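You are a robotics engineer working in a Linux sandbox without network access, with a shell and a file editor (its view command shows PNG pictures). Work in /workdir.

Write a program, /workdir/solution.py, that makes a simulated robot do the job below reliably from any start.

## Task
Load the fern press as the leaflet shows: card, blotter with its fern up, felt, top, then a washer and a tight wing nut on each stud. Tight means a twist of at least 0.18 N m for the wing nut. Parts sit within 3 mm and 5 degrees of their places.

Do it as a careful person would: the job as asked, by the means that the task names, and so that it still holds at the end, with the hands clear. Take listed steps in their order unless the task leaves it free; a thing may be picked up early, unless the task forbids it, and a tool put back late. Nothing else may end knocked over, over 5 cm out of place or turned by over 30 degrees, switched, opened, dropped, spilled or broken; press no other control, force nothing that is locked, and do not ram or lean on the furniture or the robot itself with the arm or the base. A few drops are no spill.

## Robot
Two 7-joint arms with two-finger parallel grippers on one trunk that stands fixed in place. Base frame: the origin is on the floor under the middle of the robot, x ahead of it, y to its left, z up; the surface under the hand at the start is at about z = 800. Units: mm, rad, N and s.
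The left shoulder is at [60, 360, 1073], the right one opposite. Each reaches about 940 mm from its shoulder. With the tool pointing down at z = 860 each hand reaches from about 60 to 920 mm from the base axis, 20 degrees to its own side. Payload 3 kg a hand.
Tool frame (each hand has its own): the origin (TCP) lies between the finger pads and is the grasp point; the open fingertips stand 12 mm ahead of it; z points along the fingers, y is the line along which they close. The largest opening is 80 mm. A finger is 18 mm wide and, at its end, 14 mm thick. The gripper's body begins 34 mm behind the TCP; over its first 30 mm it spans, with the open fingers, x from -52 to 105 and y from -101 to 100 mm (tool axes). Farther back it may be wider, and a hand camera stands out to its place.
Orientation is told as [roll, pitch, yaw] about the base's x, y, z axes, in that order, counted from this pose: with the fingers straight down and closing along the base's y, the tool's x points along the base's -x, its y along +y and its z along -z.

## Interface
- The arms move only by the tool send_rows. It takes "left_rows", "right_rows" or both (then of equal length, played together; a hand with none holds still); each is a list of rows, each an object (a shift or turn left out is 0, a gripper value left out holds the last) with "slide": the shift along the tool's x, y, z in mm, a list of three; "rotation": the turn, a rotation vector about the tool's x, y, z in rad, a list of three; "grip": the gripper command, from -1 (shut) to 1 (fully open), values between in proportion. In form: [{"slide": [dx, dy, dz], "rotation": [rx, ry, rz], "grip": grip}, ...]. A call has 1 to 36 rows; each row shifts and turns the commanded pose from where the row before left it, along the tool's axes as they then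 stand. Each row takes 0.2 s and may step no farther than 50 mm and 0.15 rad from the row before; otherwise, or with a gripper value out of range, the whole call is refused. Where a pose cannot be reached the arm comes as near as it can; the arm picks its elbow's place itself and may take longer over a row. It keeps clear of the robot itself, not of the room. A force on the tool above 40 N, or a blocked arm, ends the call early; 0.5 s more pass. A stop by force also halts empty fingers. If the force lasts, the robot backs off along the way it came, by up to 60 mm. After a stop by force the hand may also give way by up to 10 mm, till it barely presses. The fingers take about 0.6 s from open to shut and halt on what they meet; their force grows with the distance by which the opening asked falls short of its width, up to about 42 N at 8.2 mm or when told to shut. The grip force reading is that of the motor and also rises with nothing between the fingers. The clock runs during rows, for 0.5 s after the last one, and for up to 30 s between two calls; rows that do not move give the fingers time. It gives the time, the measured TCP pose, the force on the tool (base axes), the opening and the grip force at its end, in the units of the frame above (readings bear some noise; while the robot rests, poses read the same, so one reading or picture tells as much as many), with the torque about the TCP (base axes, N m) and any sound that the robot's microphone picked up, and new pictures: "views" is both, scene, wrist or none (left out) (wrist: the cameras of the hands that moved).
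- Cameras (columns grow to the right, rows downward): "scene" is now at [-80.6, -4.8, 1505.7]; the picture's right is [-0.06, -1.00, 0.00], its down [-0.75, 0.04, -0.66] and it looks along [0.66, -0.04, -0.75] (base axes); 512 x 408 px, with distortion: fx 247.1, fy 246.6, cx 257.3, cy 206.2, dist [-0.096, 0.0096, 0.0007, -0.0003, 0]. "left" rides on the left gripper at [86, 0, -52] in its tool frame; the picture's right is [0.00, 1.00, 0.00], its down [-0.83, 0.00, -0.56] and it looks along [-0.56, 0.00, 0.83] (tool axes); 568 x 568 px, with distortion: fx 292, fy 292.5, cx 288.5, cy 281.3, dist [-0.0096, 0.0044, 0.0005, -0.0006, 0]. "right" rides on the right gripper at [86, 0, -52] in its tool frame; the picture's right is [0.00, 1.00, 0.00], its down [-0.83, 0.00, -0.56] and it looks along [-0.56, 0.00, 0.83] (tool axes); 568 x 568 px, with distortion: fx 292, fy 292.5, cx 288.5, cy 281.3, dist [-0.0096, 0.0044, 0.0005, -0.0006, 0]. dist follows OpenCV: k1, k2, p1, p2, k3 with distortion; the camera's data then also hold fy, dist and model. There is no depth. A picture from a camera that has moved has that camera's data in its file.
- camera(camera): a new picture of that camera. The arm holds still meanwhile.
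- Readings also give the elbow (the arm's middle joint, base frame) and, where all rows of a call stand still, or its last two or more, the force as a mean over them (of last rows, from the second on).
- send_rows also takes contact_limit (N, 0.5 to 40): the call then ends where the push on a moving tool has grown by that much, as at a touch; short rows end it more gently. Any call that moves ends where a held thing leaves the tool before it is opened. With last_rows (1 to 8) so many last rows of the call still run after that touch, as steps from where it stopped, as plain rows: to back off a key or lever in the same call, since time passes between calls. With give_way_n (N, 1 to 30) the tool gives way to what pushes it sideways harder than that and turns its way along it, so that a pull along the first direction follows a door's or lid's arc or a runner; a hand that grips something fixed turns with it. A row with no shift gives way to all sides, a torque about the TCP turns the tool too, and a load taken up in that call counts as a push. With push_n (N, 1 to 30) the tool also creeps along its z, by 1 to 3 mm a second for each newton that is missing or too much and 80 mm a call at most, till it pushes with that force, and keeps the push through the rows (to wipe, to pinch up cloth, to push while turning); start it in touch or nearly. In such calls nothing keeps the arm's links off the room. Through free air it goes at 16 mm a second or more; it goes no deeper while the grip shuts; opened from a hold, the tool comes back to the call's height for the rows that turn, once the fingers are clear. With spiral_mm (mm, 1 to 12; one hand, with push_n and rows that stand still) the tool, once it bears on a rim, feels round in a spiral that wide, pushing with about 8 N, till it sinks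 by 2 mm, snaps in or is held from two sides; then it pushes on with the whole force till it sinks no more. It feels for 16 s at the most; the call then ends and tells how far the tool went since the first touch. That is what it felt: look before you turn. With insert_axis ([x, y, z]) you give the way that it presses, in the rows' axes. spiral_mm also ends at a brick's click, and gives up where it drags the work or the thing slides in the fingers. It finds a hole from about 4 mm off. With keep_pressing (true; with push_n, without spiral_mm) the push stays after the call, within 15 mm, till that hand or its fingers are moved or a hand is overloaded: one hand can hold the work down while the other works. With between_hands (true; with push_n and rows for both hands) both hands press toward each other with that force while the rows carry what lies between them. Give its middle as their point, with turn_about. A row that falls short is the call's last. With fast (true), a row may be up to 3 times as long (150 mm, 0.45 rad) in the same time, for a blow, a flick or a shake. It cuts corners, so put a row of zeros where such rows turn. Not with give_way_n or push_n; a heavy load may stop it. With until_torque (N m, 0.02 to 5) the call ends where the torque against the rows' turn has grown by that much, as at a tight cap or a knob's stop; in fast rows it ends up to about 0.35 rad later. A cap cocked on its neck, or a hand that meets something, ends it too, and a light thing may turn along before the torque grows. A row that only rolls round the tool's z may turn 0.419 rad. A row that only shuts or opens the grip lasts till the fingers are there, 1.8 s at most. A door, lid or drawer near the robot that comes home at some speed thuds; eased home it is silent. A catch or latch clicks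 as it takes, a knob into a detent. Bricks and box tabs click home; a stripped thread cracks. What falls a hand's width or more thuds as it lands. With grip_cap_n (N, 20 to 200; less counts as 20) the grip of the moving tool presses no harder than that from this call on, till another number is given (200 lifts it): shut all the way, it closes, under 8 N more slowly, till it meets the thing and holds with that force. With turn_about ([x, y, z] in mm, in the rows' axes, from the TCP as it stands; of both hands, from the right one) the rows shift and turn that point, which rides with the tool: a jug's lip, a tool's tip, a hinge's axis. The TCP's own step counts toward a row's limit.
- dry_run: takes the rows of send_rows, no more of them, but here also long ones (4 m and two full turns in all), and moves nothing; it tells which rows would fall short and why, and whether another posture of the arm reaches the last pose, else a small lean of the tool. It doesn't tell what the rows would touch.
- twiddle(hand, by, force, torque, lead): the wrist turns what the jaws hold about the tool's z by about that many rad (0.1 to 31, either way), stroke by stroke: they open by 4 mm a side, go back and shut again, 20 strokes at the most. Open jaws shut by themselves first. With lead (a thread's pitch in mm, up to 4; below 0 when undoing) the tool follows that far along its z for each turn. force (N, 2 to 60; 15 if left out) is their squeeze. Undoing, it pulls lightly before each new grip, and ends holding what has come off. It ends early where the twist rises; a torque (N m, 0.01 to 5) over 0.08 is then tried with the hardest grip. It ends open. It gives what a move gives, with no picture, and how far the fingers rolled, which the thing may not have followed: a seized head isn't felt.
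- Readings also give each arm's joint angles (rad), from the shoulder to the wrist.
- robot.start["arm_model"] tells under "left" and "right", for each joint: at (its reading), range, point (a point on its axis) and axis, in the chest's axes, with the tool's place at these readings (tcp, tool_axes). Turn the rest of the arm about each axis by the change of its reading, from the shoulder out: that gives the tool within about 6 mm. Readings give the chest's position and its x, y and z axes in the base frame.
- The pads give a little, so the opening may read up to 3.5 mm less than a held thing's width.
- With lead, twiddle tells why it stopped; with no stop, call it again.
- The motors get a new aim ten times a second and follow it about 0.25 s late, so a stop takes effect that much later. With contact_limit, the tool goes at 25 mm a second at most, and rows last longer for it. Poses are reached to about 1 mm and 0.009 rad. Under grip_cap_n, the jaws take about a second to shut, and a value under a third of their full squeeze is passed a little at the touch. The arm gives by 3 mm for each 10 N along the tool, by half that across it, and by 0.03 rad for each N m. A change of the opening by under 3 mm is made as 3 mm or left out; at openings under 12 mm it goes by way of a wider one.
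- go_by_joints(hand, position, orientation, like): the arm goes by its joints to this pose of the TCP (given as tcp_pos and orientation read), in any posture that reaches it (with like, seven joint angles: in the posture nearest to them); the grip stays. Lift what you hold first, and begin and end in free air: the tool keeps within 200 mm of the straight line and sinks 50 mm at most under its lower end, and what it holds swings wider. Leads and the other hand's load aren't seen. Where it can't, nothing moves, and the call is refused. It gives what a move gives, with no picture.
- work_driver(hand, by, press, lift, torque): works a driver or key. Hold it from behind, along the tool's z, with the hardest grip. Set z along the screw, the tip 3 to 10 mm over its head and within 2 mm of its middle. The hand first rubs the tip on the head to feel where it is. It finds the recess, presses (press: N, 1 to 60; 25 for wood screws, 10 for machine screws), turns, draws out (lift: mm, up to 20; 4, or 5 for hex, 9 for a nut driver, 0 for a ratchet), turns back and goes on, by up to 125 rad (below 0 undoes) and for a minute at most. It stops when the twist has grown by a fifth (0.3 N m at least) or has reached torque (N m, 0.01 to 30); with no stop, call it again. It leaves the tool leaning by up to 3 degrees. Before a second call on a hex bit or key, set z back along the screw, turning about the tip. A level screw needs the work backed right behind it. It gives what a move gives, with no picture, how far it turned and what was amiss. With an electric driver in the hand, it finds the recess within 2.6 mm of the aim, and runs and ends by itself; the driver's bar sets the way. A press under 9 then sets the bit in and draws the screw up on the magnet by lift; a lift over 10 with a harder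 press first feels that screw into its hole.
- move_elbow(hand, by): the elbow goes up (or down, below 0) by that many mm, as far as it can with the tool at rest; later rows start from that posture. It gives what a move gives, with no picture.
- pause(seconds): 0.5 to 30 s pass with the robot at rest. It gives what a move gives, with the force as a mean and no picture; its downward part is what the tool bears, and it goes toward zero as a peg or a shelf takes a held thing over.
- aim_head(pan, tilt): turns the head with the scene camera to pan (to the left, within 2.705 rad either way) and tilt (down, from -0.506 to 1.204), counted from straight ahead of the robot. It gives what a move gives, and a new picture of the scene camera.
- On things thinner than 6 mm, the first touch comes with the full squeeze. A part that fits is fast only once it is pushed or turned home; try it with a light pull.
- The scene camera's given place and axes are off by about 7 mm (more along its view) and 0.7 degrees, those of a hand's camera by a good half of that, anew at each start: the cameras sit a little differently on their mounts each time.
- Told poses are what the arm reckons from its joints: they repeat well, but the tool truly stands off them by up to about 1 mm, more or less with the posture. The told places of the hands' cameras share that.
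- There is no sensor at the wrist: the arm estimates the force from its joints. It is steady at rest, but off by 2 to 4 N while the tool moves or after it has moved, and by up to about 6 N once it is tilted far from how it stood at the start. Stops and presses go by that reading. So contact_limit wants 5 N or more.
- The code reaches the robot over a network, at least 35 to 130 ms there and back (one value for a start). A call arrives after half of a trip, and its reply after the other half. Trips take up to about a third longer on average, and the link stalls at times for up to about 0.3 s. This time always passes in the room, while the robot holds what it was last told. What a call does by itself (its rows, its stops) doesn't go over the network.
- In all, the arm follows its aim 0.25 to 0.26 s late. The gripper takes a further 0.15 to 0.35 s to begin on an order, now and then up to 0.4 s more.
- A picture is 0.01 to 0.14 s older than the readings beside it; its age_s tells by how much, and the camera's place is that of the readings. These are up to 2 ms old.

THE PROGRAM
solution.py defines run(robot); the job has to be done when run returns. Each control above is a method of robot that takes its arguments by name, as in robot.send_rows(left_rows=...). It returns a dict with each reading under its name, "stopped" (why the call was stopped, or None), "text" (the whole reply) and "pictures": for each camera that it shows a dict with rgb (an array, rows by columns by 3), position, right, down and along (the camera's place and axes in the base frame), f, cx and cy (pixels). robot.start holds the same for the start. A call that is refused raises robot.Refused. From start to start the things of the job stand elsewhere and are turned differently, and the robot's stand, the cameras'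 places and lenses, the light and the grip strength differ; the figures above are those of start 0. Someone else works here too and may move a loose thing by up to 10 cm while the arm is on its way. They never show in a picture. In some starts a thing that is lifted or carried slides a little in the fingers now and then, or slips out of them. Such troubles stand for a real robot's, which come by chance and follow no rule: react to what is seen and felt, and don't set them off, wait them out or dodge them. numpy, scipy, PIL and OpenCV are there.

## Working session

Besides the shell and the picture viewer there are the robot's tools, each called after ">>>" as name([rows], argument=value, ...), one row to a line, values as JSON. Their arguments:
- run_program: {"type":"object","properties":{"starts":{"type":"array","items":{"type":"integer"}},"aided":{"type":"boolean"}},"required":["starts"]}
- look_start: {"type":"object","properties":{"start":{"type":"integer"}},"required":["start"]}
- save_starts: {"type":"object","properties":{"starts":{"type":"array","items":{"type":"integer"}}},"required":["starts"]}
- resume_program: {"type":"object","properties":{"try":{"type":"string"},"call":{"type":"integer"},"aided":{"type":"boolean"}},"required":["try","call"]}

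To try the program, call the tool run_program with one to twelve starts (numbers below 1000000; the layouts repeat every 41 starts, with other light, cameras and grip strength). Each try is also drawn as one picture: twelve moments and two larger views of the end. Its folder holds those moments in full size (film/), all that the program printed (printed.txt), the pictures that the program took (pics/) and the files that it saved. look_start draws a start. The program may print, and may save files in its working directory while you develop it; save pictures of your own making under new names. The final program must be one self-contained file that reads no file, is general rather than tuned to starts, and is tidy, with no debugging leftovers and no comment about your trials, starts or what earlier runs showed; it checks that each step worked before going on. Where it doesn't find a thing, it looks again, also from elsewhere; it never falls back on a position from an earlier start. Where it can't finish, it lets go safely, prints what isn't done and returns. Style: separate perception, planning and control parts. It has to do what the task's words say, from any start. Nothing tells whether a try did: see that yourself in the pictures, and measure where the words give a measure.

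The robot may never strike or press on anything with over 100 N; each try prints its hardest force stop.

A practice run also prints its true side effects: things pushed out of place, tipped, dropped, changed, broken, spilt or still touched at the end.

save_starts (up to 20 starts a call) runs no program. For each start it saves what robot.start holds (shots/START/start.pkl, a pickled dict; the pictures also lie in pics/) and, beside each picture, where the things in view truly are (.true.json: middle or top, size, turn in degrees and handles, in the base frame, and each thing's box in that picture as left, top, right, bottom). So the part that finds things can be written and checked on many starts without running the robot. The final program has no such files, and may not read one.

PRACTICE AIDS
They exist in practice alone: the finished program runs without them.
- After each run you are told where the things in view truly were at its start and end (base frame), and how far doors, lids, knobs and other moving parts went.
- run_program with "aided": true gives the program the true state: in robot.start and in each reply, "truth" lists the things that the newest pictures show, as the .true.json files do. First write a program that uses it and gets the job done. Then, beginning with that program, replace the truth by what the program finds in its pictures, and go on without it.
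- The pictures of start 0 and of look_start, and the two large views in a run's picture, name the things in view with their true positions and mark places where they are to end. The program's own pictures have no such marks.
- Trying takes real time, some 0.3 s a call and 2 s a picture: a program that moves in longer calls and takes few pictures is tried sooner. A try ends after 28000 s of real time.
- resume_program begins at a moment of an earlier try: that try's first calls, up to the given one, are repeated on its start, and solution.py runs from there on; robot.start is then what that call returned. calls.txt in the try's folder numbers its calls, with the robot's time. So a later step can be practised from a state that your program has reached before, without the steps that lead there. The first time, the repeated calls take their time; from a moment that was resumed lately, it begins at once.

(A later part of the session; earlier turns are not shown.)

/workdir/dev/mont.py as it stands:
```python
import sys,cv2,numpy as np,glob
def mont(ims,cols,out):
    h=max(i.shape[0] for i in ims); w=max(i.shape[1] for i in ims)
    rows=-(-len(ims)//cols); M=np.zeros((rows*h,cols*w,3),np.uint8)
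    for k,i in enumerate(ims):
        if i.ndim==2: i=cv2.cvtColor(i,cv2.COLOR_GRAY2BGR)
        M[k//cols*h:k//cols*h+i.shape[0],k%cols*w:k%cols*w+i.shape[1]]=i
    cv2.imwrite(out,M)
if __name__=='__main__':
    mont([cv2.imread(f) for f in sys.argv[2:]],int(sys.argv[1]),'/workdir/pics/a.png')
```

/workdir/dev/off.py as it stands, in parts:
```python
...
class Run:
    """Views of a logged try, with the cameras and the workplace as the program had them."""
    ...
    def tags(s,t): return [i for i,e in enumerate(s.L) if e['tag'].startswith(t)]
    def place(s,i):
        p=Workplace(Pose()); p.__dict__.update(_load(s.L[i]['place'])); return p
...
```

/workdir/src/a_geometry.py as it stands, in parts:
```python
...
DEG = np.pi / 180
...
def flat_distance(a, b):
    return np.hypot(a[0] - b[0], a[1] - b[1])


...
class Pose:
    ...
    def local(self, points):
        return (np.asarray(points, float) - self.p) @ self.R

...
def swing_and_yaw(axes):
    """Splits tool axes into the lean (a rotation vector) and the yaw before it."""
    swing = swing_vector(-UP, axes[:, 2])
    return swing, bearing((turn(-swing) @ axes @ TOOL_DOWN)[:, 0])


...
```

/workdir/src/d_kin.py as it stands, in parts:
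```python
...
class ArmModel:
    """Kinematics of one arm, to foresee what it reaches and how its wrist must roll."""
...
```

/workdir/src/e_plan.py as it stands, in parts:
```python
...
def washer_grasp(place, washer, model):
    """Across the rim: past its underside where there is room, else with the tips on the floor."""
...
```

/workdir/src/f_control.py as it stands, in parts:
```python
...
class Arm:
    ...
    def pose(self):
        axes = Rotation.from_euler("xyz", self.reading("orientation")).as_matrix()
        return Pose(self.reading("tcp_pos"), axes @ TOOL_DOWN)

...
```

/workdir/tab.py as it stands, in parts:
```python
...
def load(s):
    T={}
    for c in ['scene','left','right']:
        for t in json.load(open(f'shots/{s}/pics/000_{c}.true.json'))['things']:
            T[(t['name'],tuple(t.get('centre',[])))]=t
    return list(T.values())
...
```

```bash
cd /workdir; for s in 80 114; do echo == $s; cut -c1-150 runs/028_start$s/out.txt | head -70; done
```

```text
== 80
27s r34 #12   [3] press base 0.00 [674.8 -99.6 809.9] yaw 0.2 tilt 0.0
38s r51 #20   [7] press base 0.00 [674.1 -98.6 809.6] yaw 0.1 tilt 0.0
38s r55 #20   [7] press base 0.90 [674.4 -99.3 809.9] yaw -0.2 tilt 0.0
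47s r70 #28   [11] card 0.87 [ 744.7 -313.9  879.5] yaw 170.6 tilt 90.0
49s r74 #30   [12] card 0.91 [ 744.8 -313.9  879.1] yaw 22.5 tilt 90.0
67s r112 #38   [14] held card 0.87 [682.4 -98.8 921.9] yaw -0.7 tilt 32.9
67s r112 #38   [14] press base 0.86 [674.5 -99.7 809.6] yaw -0.2 tilt 0.0
69s r117 #40   [15] held card 0.78 [ 682.6 -100.   874. ] yaw -0.7 tilt 33.3
69s r117 #40   [15] press base 0.91 [674.3 -99.5 810. ] yaw -0.5 tilt 0.0
91s r154 #52   [16] press base 0.94 [674.4 -99.2 809.4] yaw -0.1 tilt 0.0
91s r154 #52   [16] laid card 0.82 [672.8 -98.7 828. ] yaw 0.0 tilt 0.0
94s r159 #54   [17] blotter 0.80 [ 634.5 -313.6  880.2] yaw 68.4 tilt 90.0
98s r163 #56   [18] blotter 0.94 [ 634.9 -314.2  879.5] yaw -52.7 tilt 89.9
112s r192 #63   [20] held blotter 0.88 [682.1 -99.  924.7] yaw -0.1 tilt 33.4
112s r192 #63   [20] press base 0.77 [674.4 -99.6 809.8] yaw -0.3 tilt 0.0
114s r198 #65   [21] held blotter 0.81 [ 682.4 -100.5  876.8] yaw -0.5 tilt 32.9
114s r199 #65   [21] press base 0.81 [674.1 -99.5 810. ] yaw -0.4 tilt 0.0
135s r232 #77   [22] press base 0.79 [674.6 -99.1 809.3] yaw -0.2 tilt 0.0
135s r232 #77   [22] laid blotter 1.00 [677.2 -99.2 832. ] yaw -0.5 tilt 0.0
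142s r242 #83   [23] press base 0.80 [674.7 -99.1 809.4] yaw -0.0 tilt 0.0
142s r242 #83   [23] laid blotter 0.97 [675.2 -99.3 832. ] yaw -0.2 tilt 0.0
145s r246 #85   [24] felt 0.91 [ 689.8 -314.2  879.2] yaw -97.3 tilt 90.0
147s r249 #87   [25] felt 0.93 [ 689.8 -314.2  879.1] yaw 13.8 tilt 89.9
164s r282 #94   [27] held felt 0.75 [ 680.8 -100.1  929. ] yaw 0.2 tilt 33.0
164s r282 #94   [27] press base 0.87 [ 674.4 -100.4  809.8] yaw -0.4 tilt 0.0
166s r286 #96   [28] held felt 0.71 [ 682.1 -100.2  880.9] yaw 0.1 tilt 33.2
166s r286 #96   [28] press base 0.96 [674.6 -99.9 809.6] yaw -0.5 tilt 0.0
187s r321 #108   [29] press base 0.67 [674.6 -99.  809.7] yaw 0.0 tilt 0.0
187s r321 #108   [29] laid felt 0.97 [671.4 -98.9 837. ] yaw 0.2 tilt 0.0
194s r329 #115   [30] press base 0.66 [674.7 -99.4 809.6] yaw -0.0 tilt 0.0
194s r329 #115   [30] laid felt 0.96 [673.9 -99.3 837. ] yaw -0.1 tilt 0.0
203s r337 #118   [31] top 0.98 [679.7 115.7 823.5] yaw -0.2 tilt 0.0
215s r352 #128   [32] held top 0.80 [698.5 -98.8 889.6] yaw -0.4 tilt 0.5
215s r352 #128   [32] press base 0.85 [674.6 -99.2 810.1] yaw -0.1 tilt 0.0
216s r356 #130   [33] held top 0.80 [696.1 -99.1 873.1] yaw -0.1 tilt 0.3
216s r356 #130   [33] press base 0.91 [674.5 -99.4 809.7] yaw -0.1 tilt 0.0
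225s r373 #136   [34] top 0.87 [ 674.8 -100.1  839.9] yaw -0.1 tilt 0.1
238s r390 #148 [40] nut 0.70 [-4.8 86.6  6.6] tilt 89 roll -0
244s r398 #154 [43] nut 0.66 [43.3 90.6  6.6] tilt 90 roll -1
262s r420 #167 [49] nut 0.88 [-140.1 -174.     6.4] tilt 90 roll -0
268s r428 #173 [52] nut 0.84 [ -54.3 -172.7    6.6] tilt 90 roll -1
274s r437 #179 [55] washer 0.88 [-99.7 -75.    7.8] tilt 0
290s r468 #191   [58] stud 0.88 [ 734.4 -158.8  809.4] yaw -0.1 tilt 0.0
290s r468 #191 [58] held 0.87 slid 0.3 tilt 1
294s r477 #193 on stud [ 0.3  0.5 -9.2] [ 0.3  0.5 -0.2]
296s r481 #196   [59] washer on its stud 0.85 [ 734.6 -158.5  851.7] yaw 0.0 tilt 0.0
302s r490 #202 [62] washer 0.91 [-100.   -25.     7.4] tilt 0
325s r524 #218   [65] stud 0.85 [ 614.4 -159.1  809.9] yaw -0.1 tilt 0.0
325s r524 #218 [65] held 0.89 slid 0.4 tilt 1
332s r539 #225 on stud [-0.3 -0.  -9.9] [1.2 1.7 1.3]
335s r544 #228   [66] washer on its stud 0.84 [ 613.7 -159.   851.9] yaw 0.0 tilt 0.0
347s r558 #235 [69] washer 0.73 [-99.9  74.3   8.2] tilt 0
359s r583 #244    !! pinpoint_stud<load_washer ['stopped in row 4 (left hand): the held thing left the tool; the commanded pose is now the measured on
359s r583 #244 Setback while trying to put all washers on: stopped in row 4 (left hand): the held thing left the tool; the commanded pose is now the m
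361s r586 #246   [70] press base 0.87 [670.7 -96.4 810.8] yaw 1.4 tilt 0.0
367s r594 #252 [73] washer 0.22 [-50.   63.9  -0.1] tilt 3
380s r613 #264 [79] washer 0.88 [-43.1  89.7   0.3] tilt 1
386s r622 #270 [82] washer 0.95 [-43.1  89.6   0.2] tilt 0
386s r624 #270 drag [622.7  -2.3 839.9] [-13.4  32.3   0. ]
407s r649 #281 [85] nut 0.79 [-10.1  97.1  10.9] tilt 120 roll 1
407s r649 #281 Setback while trying to put all washers on: there was no room to take the washer
409s r653 #283   [86] press base 0.85 [670.6 -96.5 810.8] yaw 1.3 tilt 0.0
415s r663 #289 [89] washer 0.91 [-43.   89.5   0.2] tilt 0
428s r679 #296 [90] nut in hand 0.28 op 13.0/31.7 lean 108 -> 106
443s r702 #306 [93] nut 0.76 [-110.   207.6   10. ] tilt 118 roll 5
443s r702 #306 Setback while trying to put all washers on: there was no room to take the washer
457s r717 #310   [94] press base 0.84 [670.8 -96.3 810.6] yaw 1.4 tilt 0.0
463s r724 #316 [97] washer 0.95 [-43.   89.6   0.6] tilt 0
463s r724 #316 drag [585.3  -6.  828.8] [-13.4  32.3   0. ]
473s r739 #321 Setback while trying to put all washers on: there was no room to take the washer
== 114
29s r36 #13   [3] press base 0.00 [474.6 -49.4 810.2] yaw -0.6 tilt 0.0
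39s r54 #21   [7] press base 0.00 [474.4 -49.5 810.2] yaw 0.3 tilt 0.0
39s r56 #21   [7] press base 0.88 [474.9 -49.6 809.9] yaw -0.1 tilt 0.0
48s r70 #29   [11] card 0.77 [ 545.1 -265.1  879.2] yaw 161.1 tilt 90.2
50s r74 #31   [12] card 0.81 [ 545.  -265.1  878.9] yaw 144.6 tilt 90.1
67s r110 #39   [14] held card 0.89 [484.1 -51.1 920.9] yaw -0.8 tilt 33.4
67s r110 #39   [14] press base 0.88 [476.1 -50.5 809.3] yaw -0.2 tilt 0.0
69s r115 #41   [15] held card 0.85 [482.8 -51.  873.6] yaw -0.6 tilt 33.2
69s r115 #41   [15] press base 0.82 [475.6 -50.1 809.7] yaw -0.5 tilt 0.0
90s r147 #53   [16] press base 0.82 [474.8 -49.6 809.7] yaw -0.1 tilt 0.0
90s r149 #53   [16] laid card 0.71 [473.7 -47.6 828. ] yaw 0.1 tilt 0.0
99s r159 #59   [17] press base 0.86 [474.8 -49.7 809.8] yaw 0.0 tilt 0.0
99s r161 #59   [17] laid card 0.68 [473.7 -47.7 828. ] yaw 0.1 tilt 0.0
110s r172 #65   [18] press base 0.87 [474.9 -49.9 809.9] yaw -0.1 tilt 0.0
110s r173 #65   [18] laid card 0.66 [473.9 -48.1 828. ] yaw -0.0 tilt 0.0
120s r185 #71   [19] press base 0.85 [474.7 -49.7 809.6] yaw 0.0 tilt 0.0
120s r187 #71   [19] laid card 0.74 [473.5 -50.9 828. ] yaw 0.2 tilt 0.0
124s r193 #73   [20] blotter 0.77 [ 434.9 -264.1  880.8] yaw -148.3 tilt 90.2
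128s r198 #75   [21] blotter 0.85 [ 434.8 -265.1  880.8] yaw -95.8 tilt 90.0
140s r224 #82   [23] held blotter 0.82 [485.5 -49.3 923.9] yaw -0.5 tilt 33.5
140s r224 #82   [23] press base 0.68 [476.4 -50.7 809.4] yaw 0.0 tilt 0.0
142s r229 #84   [24] held blotter 0.81 [483.7 -49.9 879.1] yaw 0.6 tilt 32.8
142s r229 #84   [24] press base 0.82 [475.6 -49.8 809.9] yaw -0.5 tilt 0.0
162s r263 #96   [25] press base 0.74 [474.9 -49.6 809.5] yaw -0.1 tilt 0.0
162s r263 #96   [25] laid blotter 1.00 [477.1 -49.5 832. ] yaw -0.5 tilt 0.0
169s r270 #102   [26] press base 0.70 [475.  -49.3 809.6] yaw -0.1 tilt 0.0
169s r270 #102   [26] laid blotter 1.00 [476.2 -49.6 832. ] yaw -0.2 tilt 0.0
172s r274 #104   [27] felt 0.91 [ 490.1 -265.1  879.7] yaw 171.2 tilt 90.2
174s r277 #106   [28] felt 0.93 [ 490.  -265.   879.7] yaw -175.8 tilt 90.0
189s r307 #113   [30] held felt 0.81 [483.5 -50.5 928.2] yaw -0.1 tilt 33.3
189s r307 #113   [30] press base 0.86 [475.4 -50.1 809.5] yaw -0.4 tilt 0.0
191s r311 #115   [31] held felt 0.76 [481.2 -50.8 881.7] yaw -0.5 tilt 32.7
191s r311 #115   [31] press base 0.86 [475.6 -49.6 810.2] yaw -0.5 tilt 0.0
211s r342 #127   [32] press base 0.65 [474.6 -49.7 809.9] yaw -0.0 tilt 0.0
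211s r342 #127   [32] laid felt 0.91 [471.3 -49.6 837. ] yaw 0.2 tilt 0.0
219s r352 #135   [33] press base 0.55 [474.8 -49.5 810.4] yaw -0.0 tilt 0.0
219s r352 #135   [33] laid felt 0.96 [473.  -49.6 837. ] yaw 0.0 tilt 0.0
226s r360 #141   [34] press base 0.58 [474.8 -49.8 809.8] yaw -0.0 tilt 0.0
226s r360 #141   [34] laid felt 0.93 [472.5 -49.9 837. ] yaw 0.1 tilt 0.0
234s r367 #147   [35] press base 0.63 [474.6 -49.7 809.8] yaw 0.0 tilt 0.0
234s r368 #147   [35] laid felt 0.88 [474.7 -50.1 837. ] yaw -0.1 tilt 0.0
243s r377 #151   [36] top 0.99 [480.3 164.5 823.3] yaw -0.1 tilt 0.0
255s r393 #161   [37] held top 0.85 [500.1 -48.8 890.1] yaw -0.2 tilt 0.2
255s r393 #161   [37] press base 0.88 [475.2 -49.6 810.1] yaw -0.1 tilt 0.0
256s r397 #163   [38] held top 0.87 [497.7 -48.9 873.7] yaw -0.2 tilt 0.2
256s r397 #163   [38] press base 0.85 [475.1 -49.6 810.2] yaw -0.1 tilt 0.0
272s r419 #170   [39] top 0.78 [475.  -50.7 840.7] yaw -0.1 tilt 0.1
296s r447 #184 [45] nut 0.85 [-101.5  260.4   -0.9] tilt 1 roll -1
310s r463 #191 [48] nut 0.59 [-140.1   -2.7    7.1] tilt 90 roll 4
341s r495 #206 [54] nut 0.52 [-118.6 -206.8    4.2] tilt 77 roll -4
348s r503 #212 [57] nut 0.58 [-157.8 -326.1   -1.5] tilt 95 roll 2
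384s r546 #236 [68] nut 0.08 [  30.2 -401.9   -8.9] tilt 128 roll -52
392s r555 #242 [71] washer 0.82 [-99.6 -74.8   7.6] tilt 0
407s r588 #254   [74] stud 0.82 [ 534.9 -109.7  810.1] yaw -0.1 tilt 0.0
407s r588 #254 [74] held 0.82 slid 0.0 tilt 0
415s r606 #262 on stud [-0.6 -0.2 -9.3] [-1.2 -1.2  0.4]
418s r611 #265   [75] washer on its stud 0.81 [ 533.7 -109.9  852.3] yaw 0.0 tilt 0.0
434s r630 #273 [78] washer 0.86 [-100.1  -24.8    7.9] tilt 0
454s r666 #289   [81] stud 0.83 [ 414.5 -109.6  809.7] yaw -0.1 tilt 0.0
454s r666 #289 [81] held 0.81 slid 0.4 tilt 0
460s r680 #295 on stud [-0.2  0.3 -9.7] [-0.8 -1.8 -1. ]
463s r684 #298   [82] washer on its stud 0.69 [ 413.4 -109.8  851.8] yaw 0.0 tilt 0.0
475s r699 #305 [85] washer 0.65 [-99.4  74.5   7.8] tilt 0
491s r727 #317   [88] stud 0.53 [535.1  10.7 809.9] yaw -0.1 tilt 0.0
491s r727 #317 [88] held 0.79 slid 2.0 tilt 1
499s r743 #325 on stud [ 0.4 -0.  -9.2] [ 1.4 -0.9 -0.8]
501s r746 #328   [89] washer on its stud 0.82 [535.3  10.8 852. ] yaw 0.0 tilt 0.0
513s r760 #335 [92] washer 0.66 [-98.9  24.1   7.9] tilt 0
531s r791 #351   [95] stud 0.58 [416.3  10.5 810.7] yaw -0.1 tilt 0.0
531s r791 #351 [95] held 0.90 slid 0.5 tilt 0
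```

```bash
cd /workdir; cat > lg.sh <<'E'
#!/bin/bash
# lg.sh RUN [from-pattern] : compact log after the top is on
f=/workdir/runs/$1/out.txt
awk -v p="${2:- nut [01]\\\\.}" 'f||$0~p{f=1;print}' $f | sed -E 's/ r[0-9]+ / /; s/ +/ /g; s/Setback while trying to [a-z ]*:/SB/; s/; the commanded.*//; s/ tilt 0.0$//; s/\[ /[/g' | cut -c1-${W:-130}
E
chmod +x lg.sh; for s in 114 180; do echo == $s; ./lg.sh 028_start$s | tail -n +18; done
```

```text
== 114
491s #317 [88] held 0.79 slid 2.0 tilt 1
499s #325 on stud [0.4 -0. -9.2] [1.4 -0.9 -0.8]
501s #328 [89] washer on its stud 0.82 [535.3 10.8 852. ] yaw 0.0
513s #335 [92] washer 0.66 [-98.9 24.1 7.9] tilt 0
531s #351 [95] stud 0.58 [416.3 10.5 810.7] yaw -0.1
531s #351 [95] held 0.90 slid 0.5 tilt 0
537s #357 on stud [-0.2 0.1 -4.2] [0.1 0. 0. ]
541s #360 on stud [0.3 -0. -4.7] [-0.1 -0.6 0.4]
544s #363 [96] washer on its stud 0.35 [416.4 10.4 852. ] yaw 0.0
544s #363 SB the washer on its stud is not where it was looked for
551s #366 [97] press base 0.91 [475.1 -50.3 810.6] yaw -0.3
563s #373 [100] washer 0.55 [0.1 62.1 41.4] tilt 1
575s #380 [103] washer 0.60 [0.2 61.9 41.7] tilt 0
575s #380 drag [430.4 11.6 867.7] [24.7 24.7 0. ]
585s #385 SB there was no room to take the washer
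596s #389 [104] press base 0.93 [475.4 -49.9 810.3] yaw -0.3
609s #396 [107] washer 0.31 [-12.4 60.5 45.2] tilt 0
609s #396 SB the washer is not where it was looked for
623s #400 [108] press base 0.89 [475. -49.7 810.6] yaw -0.3
634s #407 [111] washer 0.29 [-15.7 58. 48.3] tilt 3
658s #421 [117] washer 0.71 [19.2 97.5 -0.3] tilt 2
675s #429 [120] washer 0.76 [19. 96.9 -0.3] tilt 1
675s #429 drag [453. 48.1 828.1] [32.3 13.4 0. ]
688s #434 SB there was no room to take the washer
700s #438 [121] press base 0.91 [475.4 -50. 810.4] yaw -0.3
712s #445 [124] washer 0.68 [20.3 97.1 -0.5] tilt 0
712s #445 drag [454.4 48.3 827.8] [32.3 13.4 0. ]
724s #450 SB there was no room to take the washer
738s #454 [125] press base 0.94 [479.6 -48.5 810.4] yaw -0.9
750s #461 [128] washer 0.72 [26.9 99.9 -0.4] tilt 0
750s #461 drag [460.9 51. 827.9] [32.3 13.4 0. ]
762s #466 SB there was no room to take the washer
776s #470 [129] press base 0.93 [480. -48.4 810.5] yaw -0.9
788s #477 [132] washer 0.62 [28.1 100. -0.2] tilt 0
788s #477 drag [462.1 51.1 828.1] [32.3 13.4 0. ]
800s #482 SB there was no room to take the washer
813s #486 [133] press base 0.95 [483.2 -47.2 810.6] yaw -1.4
826s #493 [136] washer 0.65 [34.9 101.8 -0.4] tilt 0
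826s #493 drag [468.9 53. 827.8] [32.3 13.4 0. ]
839s #498 SB there was no room to take the washer
853s #502 [137] press base 0.95 [483.6 -47. 810.7] yaw -1.4
865s #509 [140] washer 0.60 [36.8 102.3 -0.4] tilt 0
865s #509 drag [470.9 53.4 827.9] [32.3 13.4 0. ]
878s #514 SB there was no room to take the washer
892s #518 [141] press base 0.92 [483.5 -47.6 810.7] yaw -1.5
904s #525 [144] washer 0.64 [38.2 101.9 -0.2] tilt 0
904s #525 drag [472.2 53. 828.1] [32.3 13.4 0. ]
916s #530 SB there was no room to take the washer
925s #532 Not done: put all washers on, put all nuts on, tighten all nuts, leave the press where it stood.
942s #538 END real 1309 cpu 39 pictures 147
== 180
414s #251 [71] press base 0.79 [569.8 54.4 809.8] yaw 1.5
420s #257 [74] washer 0.36 [103.5 72.1 42. ] tilt 5
445s #271 [80] washer 0.56 [104.2 71.8 -1.2] tilt 1
451s #277 [83] washer 0.48 [103.4 71.6 -4.5] tilt 0
451s #277 SB the washer is not where it was looked for
453s #279 [84] press base 0.82 [569.8 54.6 809.6] yaw 1.6
460s #285 [87] washer 0.33 [97.8 60.2 41.9] tilt 5
485s #299 [93] washer 0.59 [98.9 71.5 0.5] tilt 0
492s #305 [96] washer 0.55 [-92.3 25.1 4.8] tilt 0
492s #305 SB the washer is not where it was looked for
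494s #307 [97] press base 0.82 [569.5 54.8 810.3] yaw 1.5
521s #321 [103] washer 0.58 [97.1 71.2 0.3] tilt 0
548s #335 [109] washer 0.53 [97.5 84.2 0.6] tilt 8
555s #341 [112] washer 0.40 [-107.4 84.7 4.6] tilt 4
576s #349 [115] washer 0.45 [52.3 114.4 -1.3] tilt 3
594s #357 [118] washer 0.49 [50. 103.4 1.5] tilt 4
616s #365 [121] washer 0.37 [35.8 54.3 41.7] tilt 2
646s #380 [127] washer 0.59 [105.2 -5.4 -2.2] tilt 1
653s #386 [130] washer 0.58 [104.2 -13. -2. ] tilt 0
653s #386 SB there is no room to take the part
655s #388 [131] press base 0.84 [569.5 54.5 810.1] yaw 1.5
661s #394 [134] washer 0.58 [104.1 -12.6 -1.9] tilt 0
661s #394 SB there is no room to take the part
665s #396 [135] press base 0.84 [569.6 54.7 810. ] yaw 1.6
671s #402 [138] washer 0.58 [105. -13. 0.9] tilt 0
671s #402 SB there is no room to take the part
675s #404 [139] press base 0.85 [569.6 54.4 810.4] yaw 1.5
682s #410 [142] washer 0.42 [105.2 -13.2 0.8] tilt 0
682s #410 SB the washer is not where it was looked for
686s #412 [143] press base 0.83 [569.5 54.6 810.2] yaw 1.5
706s #425 [149] washer 0.56 [106.8 5.9 0.5] tilt 2
713s #431 [152] washer 0.65 [106.6 5.6 0.2] tilt 0
713s #431 SB there is no room to take the part
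715s #433 [153] press base 0.85 [569.6 54.4 810.2] yaw 1.5
721s #439 [156] washer 0.48 [106.6 5.5 0.9] tilt 0
721s #439 SB the washer is not where it was looked for
725s #441 [157] press base 0.86 [569.4 54.6 810.2] yaw 1.6
746s #454 [163] washer 0.72 [106.7 0. 3.6] tilt 2
753s #460 [166] washer 0.44 [106.8 -0. 0.2] tilt 0
753s #460 SB the washer is not where it was looked for
755s #462 [167] press base 0.82 [569.5 54.1 809.9] yaw 1.5
781s #476 [173] washer 0.54 [104.9 0.2 -2.8] tilt 2
788s #482 [176] washer 0.43 [-29.7 -155.3 4.8] tilt 3
796s #488 [179] washer 0.28 [102.1 -179. 1.2] tilt 4
816s #496 [182] washer 0.49 [-33.9 -155.7 5.4] tilt 5
844s #510 [188] washer 0.54 [91.2 71.5 0. ] tilt 2
865s #518 [191] washer 0.53 [49.6 102.3 1.3] tilt 5
883s #526 [194] washer 0.45 [50.3 107.2 -0.9] tilt 4
904s #534 [197] washer 0.41 [38.2 53.8 46.1] tilt 6
932s #550 [204] washer 0.52 [89.7 74.6 2. ] tilt 2
965s #565 [211] washer 0.46 [-23.6 -169.2 -0.8] tilt 6
971s #571 [214] washer 0.41 [-17.7 -162.5 5.3] tilt 2
988s #578 [217] washer 0.43 [-172.1 -358.7 -0.8] tilt 3
1010s #586 [220] washer 0.52 [-164.2 -6.9 -2.2] tilt 2
1010s #586 SB a washer is missing
1027s #590 [221] press base 0.78 [569.7 54.5 809.8] yaw 1.6
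1047s #603 [227] washer 0.60 [104.9 0.2 1.1] tilt 1
1062s #610 [230] washer 0.58 [104.8 -0.6 1.1] tilt 0
1062s #610 SB there is no room to take the part
1072s #613 [231] press base 0.84 [569.8 54.9 809.9] yaw 1.6
1086s #620 [234] washer 0.43 [105.9 -0.5 3.9] tilt 0
1086s #620 SB the washer is not where it was looked for
1097s #623 [235] press base 0.83 [569.5 55. 810.1] yaw 1.7
1124s #637 [241] washer 0.46 [-32.6 -155.3 -2.8] tilt 5
1137s #644 [244] washer 0.62 [106. -2.6 -1.2] tilt 1
1152s #651 [247] washer 0.59 [105.1 -1.9 -4. ] tilt 0
1152s #651 SB there is no room to take the part
1166s #655 [248] press base 0.84 [569.5 54.5 810.9] yaw 1.4
1180s #662 [251] washer 0.50 [104.3 -1.5 -0.9] tilt 0
1180s #662 SB the washer is not where it was looked for
1183s #664 [252] press base 0.85 [569.7 54.6 810.1] yaw 1.5
1204s #677 [258] washer 0.68 [104.6 -3.3 -1.4] tilt 2
1211s #683 [261] washer 0.50 [103.7 -12. -1.4] tilt 0
1211s #683 SB the washer is not where it was looked for
1213s #685 [262] press base 0.82 [569.1 54.5 809.9] yaw 1.6
1239s #699 [268] washer 0.67 [107.1 3.5 0.7] tilt 0
1246s #705 [271] washer 0.50 [106.9 3.4 3.4] tilt 0
1246s #705 SB the washer is not where it was looked for
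1248s #707 [272] press base 0.82 [569.5 54.4 809.9] yaw 1.5
1276s #721 [278] washer 0.72 [104.7 -0.6 0.8] tilt 1
1283s #727 [281] washer 0.50 [104.8 -1. 0.7] tilt 0
1283s #727 SB the washer is not where it was looked for
1285s #729 [282] press base 0.84 [569.6 54.3 809.7] yaw 1.5
1311s #743 [288] washer 0.47 [-33.9 -156.8 4.8] tilt 6
1330s #751 [291] washer 0.67 [105.2 -1. 3.4] tilt 3
1336s #757 [294] washer 0.57 [105.4 -1.1 0.5] tilt 1
1336s #757 SB there is no room to take the part
1338s #759 [295] press base 0.87 [569.5 54.4 809.9] yaw 1.5
1344s #765 [298] washer 0.50 [104.8 -0.4 0.6] tilt 0
1344s #765 SB the washer is not where it was looked for
1348s #767 [299] press base 0.84 [569.9 54.2 810.3] yaw 1.5
1369s #780 [305] washer 0.57 [104.7 -3.5 -1.9] tilt 2
1376s #786 [308] washer 0.60 [104.3 -4.4 -4.9] tilt 0
1376s #786 SB there is no room to take the part
1378s #788 [309] press base 0.82 [569.6 54.5 809.6] yaw 1.5
1384s #794 [312] washer 0.50 [103.5 -3.7 -1.9] tilt 0
1384s #794 SB the washer is not where it was looked for
1388s #796 [313] press base 0.82 [569.5 54.3 810. ] yaw 1.5
1416s #810 [319] washer 0.46 [-32.8 -155.9 -2.9] tilt 1
1435s #818 [322] washer 0.56 [104.6 -1.4 0.8] tilt 2
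1441s #824 [325] washer 0.58 [104.8 -2. 0.7] tilt 0
1441s #824 SB there is no room to take the part
1443s #826 [326] press base 0.85 [569.4 54.3 809.9] yaw 1.5
1449s #832 [329] washer 0.58 [103.8 -1.1 -2.1] tilt 0
1449s #832 SB there is no room to take the part
1459s #834 Not done: put all washers on, put all nuts on, tighten all nuts, leave the press where it stood.
1476s #840 END real 1867 cpu 108 pictures 332
```

```bash
cd /workdir; for s in 180 245 320 364 517; do echo == $s; ./lg.sh 028_start$s | awk '/SB/{n++} n<2{print}' | head -34; done
```

```text
== 180
241s #146 [41] nut 0.84 [59.7 96.5 6. ] tilt 89 roll -1
261s #159 [47] nut 0.84 [-47.1 -162.6 6.4] tilt 90 roll -1
277s #166 [50] nut 0.82 [-164.3 -316.1 -3.7] tilt 91 roll -16
296s #174 [53] nut 0.84 [-134.8 -8.3 6.7] tilt 90 roll -1
309s #181 [56] washer 0.88 [-100.4 -74.5 7.8] tilt 0
326s #194 [59] stud 0.89 [635.1 -9.6 809.8] yaw -0.1
326s #194 [59] held 0.82 slid 0.0 tilt 0
335s #202 on stud [-0. 0. -8.8] [-0.3 1.8 1.3]
338s #205 [60] washer on its stud 0.73 [634.7 -10.3 851.9] yaw 0.0
355s #213 [63] washer 0.89 [-100.4 -25. 7.5] tilt 0
374s #227 [66] stud 0.86 [515.1 -9.8 809.8] yaw -0.1
374s #227 [66] held 0.87 slid 0.2 tilt 0
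379s #231 on stud [0.4 -0.4 -9.6] [0. 2.4 1.7]
382s #234 [67] washer on its stud 0.79 [515.1 -10.8 851.6] yaw 0.0
399s #242 [70] washer 0.83 [-100.2 74.8 7.3] tilt 0
411s #249 !! pinpoint_stud<load_washer ['stopped in row 9 (left hand): the held thing left the tool
411s #249 SB stopped in row 9 (left hand): the held thing left the tool
414s #251 [71] press base 0.79 [569.8 54.4 809.8] yaw 1.5
420s #257 [74] washer 0.36 [103.5 72.1 42. ] tilt 5
445s #271 [80] washer 0.56 [104.2 71.8 -1.2] tilt 1
451s #277 [83] washer 0.48 [103.4 71.6 -4.5] tilt 0
== 245
241s #144 [39] nut 0.91 [-99. 259.8 -0.2] tilt 1 roll -1
267s #158 [45] nut 0.92 [-143.6 -42.1 6. ] tilt 90 roll 0
274s #164 [48] nut 0.86 [-77.1 -173.4 6.4] tilt 90 roll -0
285s #171 [51] nut 0.92 [-63.5 -252.3 6.4] tilt 90 roll 0
292s #177 [54] washer 0.90 [-100. -75.4 7.7] tilt 0
308s #189 [57] stud 0.97 [587.8 -60.3 810. ] yaw 0.1
308s #189 [57] held 0.11 slid -0.1 tilt 0
316s #198 on stud [1. -0.2 5.2] [-0.6 1.9 2.6]
324s #208 on stud [2.1 0.9 5.1] [1.8 0.3 1.5]
333s #218 on stud [-0.1 0.4 5. ] [0.1 -0.7 3.5]
341s #228 on stud [0.9 -0.4 5.1] [-0.1 -0.8 4.1]
350s #238 on stud [2.2 -0. 5.1] [1.2 -0.6 6. ]
358s #248 on stud [0.7 1.9 5.2] [0.7 0.8 3.2]
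367s #258 on stud [0.1 0.1 5.1] [-0.5 -1.1 2.7]
375s #268 on stud [0.7 -1.4 5. ] [-1.2 -0.5 4. ]
384s #278 on stud [1.2 2.8 5.1] [-1.5 -0.8 3.2]
384s #279 SB the hole did not go over the stud
406s #287 [58] press base 0.90 [530.3 0.2 810.1] yaw 1.4
418s #294 [61] washer 0.34 [-101.3 -76.1 10.8] tilt 4
433s #306 [67] washer 0.92 [-80.4 -71.3 -0.7] tilt 1
446s #313 [70] washer 0.94 [-80.5 -71.6 -0.9] tilt 0
465s #327 [73] stud 0.92 [591.4 -58.5 809.2] yaw 1.4
465s #327 [73] held 0.46 slid 0.3 tilt 1
474s #335 on stud [0.2 -0.2 -8.6] [1. 0.1 0.1]
476s #338 [74] washer on its stud 0.79 [590.2 -58.9 851.7] yaw 0.0
489s #345 [77] washer 0.42 [-102.1 -20. 10.9] tilt 0
== 320
232s #145 [39] nut 0.81 [-130.9 80. 5.8] tilt 91 roll -1
238s #151 [42] nut 0.83 [-83.8 124.7 5.5] tilt 91 roll -0
262s #165 [48] nut 0.85 [-164.6 -194.3 -3.5] tilt 85 roll 21
281s #173 [51] nut 0.87 [163.7 -199.2 -2.3] tilt 86 roll -22
288s #179 [54] washer 0.85 [-100.3 -75.8 7.8] tilt 0
303s #191 [57] stud 0.74 [585.2 -109.8 809.4] yaw -0.1
303s #191 [57] held 0.89 slid 0.2 tilt 0
308s #194 on stud [-0.3 -0.5 -9.6] [-1.1 1.1 1.2]
310s #197 [58] washer on its stud 0.89 [584.6 -110.8 851.6] yaw 0.0
317s #203 [61] washer 0.89 [-100.4 -25.7 7.8] tilt 0
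337s #217 [64] stud 0.74 [464.9 -110.7 809.3] yaw -0.1
337s #217 [64] held 0.89 slid -0.0 tilt 0
343s #222 on stud [0.3 -0.2 -9.7] [-2.1 1.1 0.8]
346s #225 [65] washer on its stud 0.90 [464.8 -111.2 851.8] yaw 0.0
363s #233 [68] washer 0.87 [-99.9 74.6 6.9] tilt 0
381s #247 [71] stud 0.30 [581.4 12.7 809.6] yaw -0.1
381s #247 SB the stud is not where it was looked for
386s #249 !! probe<set_down ['stopped in row 5 (left hand): the force on the tool passed its limit at 40 N (the readings are from 
397s #254 [72] press base 0.90 [523. -43.5 810.5] yaw 2.0
410s #261 [75] washer 0.41 [-93.9 75.8 7.7] tilt 0
435s #275 [81] washer 0.48 [-125.7 129.2 -0.1] tilt 1
443s #281 [84] washer 0.48 [-193.4 83.1 -1.8] tilt 1
459s #288 [87] washer 0.85 [-54. 22.1 -0.2] tilt 0
477s #296 [90] washer 0.35 [-104.4 20.9 4.6] tilt 0
== 364
232s #150 [40] nut 0.89 [-157.9 129.6 -1.8] tilt 90 roll 22
238s #156 [43] nut 0.93 [-100.1 170.3 -0.6] tilt 1 roll 0
255s #169 [49] nut 0.94 [-158.9 -145.2 -2.6] tilt 84 roll -23
262s #175 [52] nut 0.83 [-82.3 -167.7 6.5] tilt 90 roll -0
268s #181 [55] washer 0.87 [-100.1 -74.7 7.7] tilt 0
284s #193 [58] stud 0.80 [634.8 -10.3 809.5] yaw 0.0
284s #193 [58] held 0.35 slid 0.0 tilt 2
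292s #201 on stud [0.6 0.1 -9.3] [0.9 1.2 2.3]
294s #204 [59] washer on its stud 0.84 [635.3 -10.6 851.9] yaw 0.0
300s #210 [62] washer 0.91 [-100. -24.9 8. ] tilt 0
321s #224 [65] stud 0.79 [515.3 -10.7 809.8] yaw 0.0
321s #224 [65] held 0.84 slid 0.4 tilt 0
328s #231 on stud [-0. -0. -8.9] [1.2 0.1 0.3]
331s #234 [66] washer on its stud 0.85 [515.2 -11.5 852. ] yaw 0.0
349s #242 [69] washer 0.84 [-100. 75.3 7.5] tilt 0
365s #254 [72] stud 0.58 [633.2 116. 810.6] yaw 0.0
365s #254 [72] held 0.84 slid 1.9 tilt 2
369s #256 on stud [0.3 0.3 -8.7] [-0.4 2.4 2.6]
371s #259 [73] washer on its stud 0.63 [635.3 115.8 852.3] yaw 0.0
378s #265 [76] washer 0.78 [-89.5 28.5 10.4] tilt 0
378s #265 drag [440.9 77.7 836.2] [-35. 0. 0.]
387s #270 SB there was no room to take the washer
391s #272 [77] press base 0.23 [575.7 55.1 810.2] yaw 3.0
393s #274 [78] press base 0.67 [545.3 54.8 810.1] yaw 3.4
395s #276 [79] press base 0.68 [545.6 53. 809.8] yaw 3.1
400s #282 [82] washer 0.06 [-99.8 31.1 7.2] tilt 0
== 517
250s #152 [40] nut 0.81 [-60.7 123.3 5.9] tilt 90 roll 0
257s #158 [43] nut 0.85 [-156.8 10.3 1.4] tilt 98 roll 29
276s #171 [49] nut 0.85 [-128.1 -207.7 6.1] tilt 89 roll 0
283s #177 [52] nut 0.87 [-72.6 -144.8 6.6] tilt 90 roll -1
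289s #183 [55] washer 0.91 [-100. -74.6 7.8] tilt 0
306s #195 [58] stud 0.97 [734.5 -60.3 809.9] yaw 0.1
306s #195 [58] held 0.85 slid 0.3 tilt 0
310s #198 on stud [0.4 -0.6 -8.6] [-0.2 -2.1 0.4]
314s #201 [59] washer on its stud 0.87 [734.5 -60.7 852.5] yaw 0.0
320s #207 [62] washer 0.91 [-99.7 -24.7 7.8] tilt 0
343s #222 [65] stud 0.88 [614.6 -60.2 809.8] yaw 0.1
343s #222 [65] held 0.92 slid 0.0 tilt 1
349s #227 on stud [-0.2 0.6 -9.5] [-0.3 -1.7 0.8]
352s #230 [66] washer on its stud 0.82 [614.3 -59.8 852. ] yaw 0.0
365s #237 [69] washer 0.85 [-99.9 75.4 7.4] tilt 0
384s #251 [72] stud 0.44 [734.4 63.4 810. ] yaw 0.1
384s #251 SB the stud is not where it was looked for
394s #257 [73] press base 0.73 [677.2 6.5 810.1] yaw 1.8
401s #263 [76] washer 0.85 [-87.2 76.7 6.5] tilt 2
407s #269 [79] washer 0.87 [-87.1 76.8 5.9] tilt 2
407s #269 drag [542.9 76.2 832.1] [-35. 0. 0.]
```

```bash
cd /workdir; cat > dev/w1.py <<'E'
from off import *
import pickle
for s,i in ((80,69),(114,85),(180,70),(245,54),(320,68),(364,69),(517,69),(373,None),(420,None),(470,None),(125,None),(276,None)):
    r=Run(f'028_start{s}')
    T=[k for k in r.tags('close_views<inspect_washer')][2::3]
    for k in ([i] if i else T[:4]):
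        h=r.L[k]['cam']; p=r.place(k)
        st=pickle.load(open(f'shots/{s%41}/start.pkl','rb')); m=ArmModel(st,h)
        w=min(p.washers,key=lambda q:flat_distance(q.p,r[k].tool.p))
        g=washer_grasp(p,w,m)
        print(s,k,h,p.board.local(w.p).round(1),'yaw %.0f'%((swing_and_yaw(g.pose.R)[1]-p.board.yaw)/DEG),'z %.1f'%(g.pose.p[2]-w.p[2]),g.on_floor,'last view yaw %.0f'%(swing_and_yaw(r[k].tool.R)[1]/DEG),p.board.p.round(0))
E
cd dev; python3 w1.py 2>&1 | tail -40 || true; cd ..; python3 dev/w1.py | tail -40; sed -n 240,256p runs/028_start364/calls.txt | cut -c1-200
```

```text
Traceback (most recent call last):
  File "/workdir/dev/w1.py", line 8, in <module>
    st=pickle.load(open(f'shots/{s%41}/start.pkl','rb')); m=ArmModel(st,h)
                   ~~~~^^^^^^^^^^^^^^^^^^^^^^^^^^^^^^^^
FileNotFoundError: [Errno 2] No such file or directory: 'shots/39/start.pkl'
80 69 left [-100.1   74.8    8. ] yaw -60 z 7.0 False last view yaw 180 [630. -99. 810.]
114 85 left [-99.9  75.3   8.3] yaw -60 z 7.0 False last view yaw 180 [430. -50. 810.]
180 70 left [-100.5   75.1    7.9] yaw -70 z 7.0 False last view yaw 180 [531.  50. 810.]
245 54 right [-100.1  -75.5    7.8] yaw 60 z 7.0 False last view yaw 0 [480.   0. 810.]
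320 68 left [-100.5   74.6    7.9] yaw -70 z 7.0 False last view yaw 180 [481. -49. 810.]
364 69 left [-100.1   75.2    7.9] yaw -60 z 7.0 False last view yaw -180 [530.  49. 810.]
517 69 left [-100.    75.2    8.2] yaw -60 z 7.0 False last view yaw 180 [630.  -0. 810.]
373 58 right [-100.2  -74.7    8.3] yaw 70 z 7.0 False last view yaw 0 [630.  -0. 810.]
373 65 right [-100.3  -24.8    8. ] yaw -180 z 12.0 True last view yaw -0 [630.  -0. 810.]
373 72 right [-100.3   25.2    7.8] yaw -180 z 12.0 True last view yaw -180 [630.  -0. 810.]
373 78 right [-100.3   25.2    7.8] yaw -180 z 12.0 True last view yaw -180 [630.  -0. 810.]
420 57 right [-100.   -74.9    7.9] yaw 70 z 7.0 False last view yaw 180 [ 580. -100.  810.]
420 64 right [-100.1  -25.     8.1] yaw -180 z 12.0 True last view yaw -0 [ 580. -100.  810.]
420 71 left [-100.1   74.9    8.1] yaw -70 z 7.0 False last view yaw 180 [ 580. -100.  810.]
420 78 left [-100.1   25.     8. ] yaw -180 z 12.0 True last view yaw 180 [ 580. -100.  810.]
470 54 right [-100.1  -74.4    8.1] yaw 70 z 7.0 False last view yaw -180 [580. -50. 810.]
470 61 right [-100.1  -24.5    8.1] yaw -180 z 12.0 True last view yaw -0 [580. -50. 810.]
470 68 left [-100.1   75.4    8.2] yaw -60 z 7.0 False last view yaw 180 [580. -50. 810.]
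470 75 left [-100.1   25.1    7.9] yaw -180 z 12.0 True last view yaw 180 [580. -50. 810.]
125 55 left [-99.5 -74.8   8.4] yaw -110 z 7.0 False last view yaw 180 [ 429. -100.  809.]
125 62 right [-99.7 -24.9   8.6] yaw 180 z 12.0 True last view yaw 180 [ 429. -100.  809.]
125 69 left [-99.7  25.    8.6] yaw 180 z 12.0 True last view yaw 180 [ 429. -100.  809.]
125 76 left [-99.7  74.9   8.5] yaw -60 z 7.0 False last view yaw 180 [ 429. -100.  809.]
276 66 right [-99.9 -74.3   7.7] yaw 70 z 7.0 False last view yaw 180 [ 480. -101.  811.]
276 73 right [-99.8 -24.4   7.9] yaw 180 z 12.0 True last view yaw -0 [ 480. -101.  811.]
276 80 left [-99.7  75.4   8.1] yaw -70 z 7.0 False last view yaw -180 [ 480. -101.  811.]
276 84 left [-99.8  25.6   7.9] yaw 180 z 12.0 True last view yaw -179 [ 480. -101.  811.]
240 346.8 s camera
241 348.8 s send_rows
242 348.8 s camera
243 350.7 s send_rows
244 353.5 s send_rows
245 354.8 s send_rows
246 355.6 s send_rows
247 356.8 s send_rows
248 357.7 s send_rows
249 361.1 s send_rows
250 361.1 s camera
251 363.1 s send_rows
252 363.2 s camera
253 365.2 s send_rows
254 365.3 s camera
255 366.4 s send_rows
256 368.8 s send_rows
```

```bash
cd /workdir; for s in 125; do echo == $s; ./lg.sh 028_start$s | grep -v "press base\|stroke" | tail -n +22 | head -90; done
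```

```text
== 125
460s #291 [79] held 0.81 slid 0.3 tilt 1
468s #299 on stud [-0.1 -0.6 0.7] [-1.3 0.3 0.1]
475s #306 on stud [-0.1 0.2 -8.8] [0. 0.4 1.3]
477s #309 [80] washer on its stud 0.92 [415.9 -159.4 851.6] yaw 0.0
489s #316 [83] nut 0.92 [-46.2 -183.6 7.3] tilt 91 roll -0
499s #324 [84] nut in hand 0.91 op 33.0/34.0 lean 91 -> 90
524s #336 [87] nut 0.86 [45.7 -48.4 43.2] tilt 1 roll -0
540s #347 [90] stud 0.97 [534.6 -159.5 810. ] yaw -0.1
540s #347 [90] held 0.80 slid -0.1 tilt 0
549s #356 on stud [0.2 -0.7 -7.8] [0.1 -1.6 5.6]
574s #370 [93] nut 0.70 [-162.6 2.3 -4.4] tilt 80 roll -21
587s #378 [94] nut in hand 0.26 op 15.3/26.7 lean 69 -> 69
590s #379 !! set_down<turn_nut ['left hand out of reach, approached as far as the arm can: row 6 (row 6: the arm would meet the ot
590s #379 SB the pose is out of reach
628s #395 [98] nut 0.74 [-158. 0.3 -2.4] tilt 90 roll 20
643s #402 [101] nut 0.71 [-158.1 0.3 -2.2] tilt 91 roll 22
653s #409 [102] nut in hand 0.28 op 13.3/14.0 lean -170 -> -23
656s #410 !! set_down<turn_nut ['left hand out of reach, approached as far as the arm can: row 6 (row 6: the arm would meet the ot
656s #410 SB the pose is out of reach
693s #426 [106] nut 0.71 [-154.6 -5.4 -1.2] tilt 93 roll 17
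707s #433 [109] nut 0.79 [-154.4 -5.5 -1. ] tilt 94 roll -19
725s #440 [110] nut in hand 0.28 op 14.3/27.2 lean 83 -> 81
729s #441 !! set_down<turn_nut ['left hand out of reach, approached as far as the arm can: row 6 (row 6: the arm would meet the ot
729s #441 SB the pose is out of reach
765s #457 [114] nut 0.73 [-161.1 -9.3 -2.5] tilt 89 roll -21
779s #464 [117] nut 0.72 [-160.6 -8.8 -1.9] tilt 91 roll 21
789s #471 [118] nut in hand 0.34 op 13.3/14.0 lean -169 -> 145
792s #472 !! set_down<turn_nut ['left hand out of reach, approached as far as the arm can: row 5 (row 5: the arm would meet the ot
792s #472 SB the pose is out of reach
827s #488 [122] nut 0.73 [-154.7 -14.8 -1.5] tilt 95 roll 15
841s #495 [125] nut 0.73 [-155.1 -14.3 -0.4] tilt 95 roll 17
856s #501 !! turn_nut<pick_nut ['stopped in row 4 (left hand): the held thing left the tool
856s #501 SB stopped in row 4 (left hand): the held thing left the tool
879s #512 [129] nut 0.76 [-163.9 -26.1 -2.9] tilt 87 roll 20
892s #519 [132] nut 0.74 [-163.9 -25.8 -2.9] tilt 87 roll 18
904s #526 [133] nut in hand 0.24 op 11.9/14.0 lean 1 -> 22
907s #527 !! set_down<turn_nut ['left hand out of reach, approached as far as the arm can: row 5 (row 5: the arm would meet the ot
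907s #527 SB the pose is out of reach
913s #531 !! grip<set_down ['stopped in row 1 (left hand): the force on the tool passed its limit at 40 N (the readings are from a
941s #543 [137] nut 0.72 [-155.8 -28.8 -1.8] tilt 93 roll 19
956s #550 [140] nut 0.70 [-155.3 -29. -2.1] tilt 92 roll 19
970s #559 [141] nut in hand 0.14 op 12.9/26.2 lean 94 -> 96
974s #560 !! set_down<turn_nut ['left hand out of reach, approached as far as the arm can: row 5 (row 5: the arm would meet the ot
974s #560 SB the pose is out of reach
1008s #575 [145] nut 0.71 [-154.5 -37.8 -2.1] tilt 94 roll 16
1021s #582 [148] nut 0.78 [-154.8 -37.7 -1.1] tilt 92 roll 19
1035s #590 [149] nut in hand 0.22 op 13.3/26.3 lean 95 -> 89
1038s #591 !! set_down<turn_nut ['left hand out of reach, approached as far as the arm can: row 5 (row 5: the arm would meet the o
1038s #591 SB the pose is out of reach
1072s #607 [153] nut 0.77 [-154. -45.2 -0.9] tilt 95 roll 18
1086s #614 [156] nut 0.65 [-154.5 -44.9 -1.7] tilt 95 roll 16
1099s #621 [157] nut in hand 0.20 op 13.3/26.1 lean 101 -> 101
1102s #622 !! set_down<turn_nut ['left hand out of reach, approached as far as the arm can: row 5 (row 5: the arm would meet the o
1102s #622 SB the pose is out of reach
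1137s #638 [161] nut 0.72 [-154.2 -51.7 -1.5] tilt 92 roll 20
1152s #645 [164] nut 0.71 [-153.8 -51.7 -1.7] tilt 93 roll 17
1164s #652 [165] nut in hand 0.27 op 13.3/26.2 lean 97 -> 106
1167s #653 !! set_down<turn_nut ['left hand out of reach, approached as far as the arm can: row 5 (row 5: the arm would meet the o
1167s #653 SB the pose is out of reach
1202s #669 [169] nut 0.71 [-153.7 -59.5 -1.3] tilt 94 roll 20
1218s #676 [172] nut 0.68 [-153.7 -59. 1.1] tilt 112 roll -18
1230s #683 [173] nut in hand 0.29 op 13.3/26.5 lean 138 -> 135
1246s #694 [176] nut 0.70 [-80.6 -260.2 6.4] tilt 90 roll 15
1257s #701 [177] nut in hand 0.81 op 32.0/34.0 lean 90 -> 90
1289s #714 [180] nut 0.61 [46.2 48.8 42.6] tilt 2 roll 2
1305s #726 [183] stud 0.53 [535.1 -40. 809.6] yaw -0.1
1305s #726 [183] held 0.83 slid 0.0 tilt 1
1314s #735 on stud [0.7 -0. -8.3] [-0.4 0.7 2. ]
1340s #749 [186] nut 0.77 [-158.1 -155.6 -2.4] tilt 85 roll -20
1349s #756 [187] nut in hand 0.16 op 13.3/25.2 lean 76 -> 84
1365s #767 [190] nut 0.64 [-106.5 -252.3 6.3] tilt 90 roll 18
1375s #774 [191] nut in hand 0.88 op 32.0/34.0 lean -90 -> -91
1390s #785 [194] nut 0.81 [-110.8 -250.1 6.1] tilt 90 roll -17
1400s #792 [195] nut in hand 0.71 op 32.0/34.0 lean 90 -> 91
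1437s #806 [198] nut 0.39 [49.9 50.5 47.9] tilt 95 roll -64
1437s #806 SB the nut is not where it was looked for
1464s #817 [202] nut 0.44 [45.1 49.9 43.1] tilt 2 roll -1
1518s #848 [215] nut 0.07 [33.5 -402.1 -19.5] tilt 24 roll -24
1532s #857 SB a nut is missing
1540s #865 [223] nut 0.41 [44.8 50.1 42.9] tilt 3 roll 3
1581s #895 SB a nut is missing
1590s #903 [241] nut 0.46 [45.5 49. 43. ] tilt 7 roll -3
1638s #934 SB a nut is missing
1653s #943 [259] nut 0.40 [45.2 48.2 42.8] tilt 7 roll -1
1705s #975 SB a nut is missing
1713s #983 [277] nut 0.46 [45.4 50. 42.8] tilt 1 roll 0
1755s #1013 SB a nut is missing
1763s #1021 [295] nut 0.38 [45.4 49.5 43.5] tilt 3 roll -2
1810s #1052 SB a nut is missing
1813s #1053 Not done: put all nuts on, tighten all nuts, leave the press where it stood.
```

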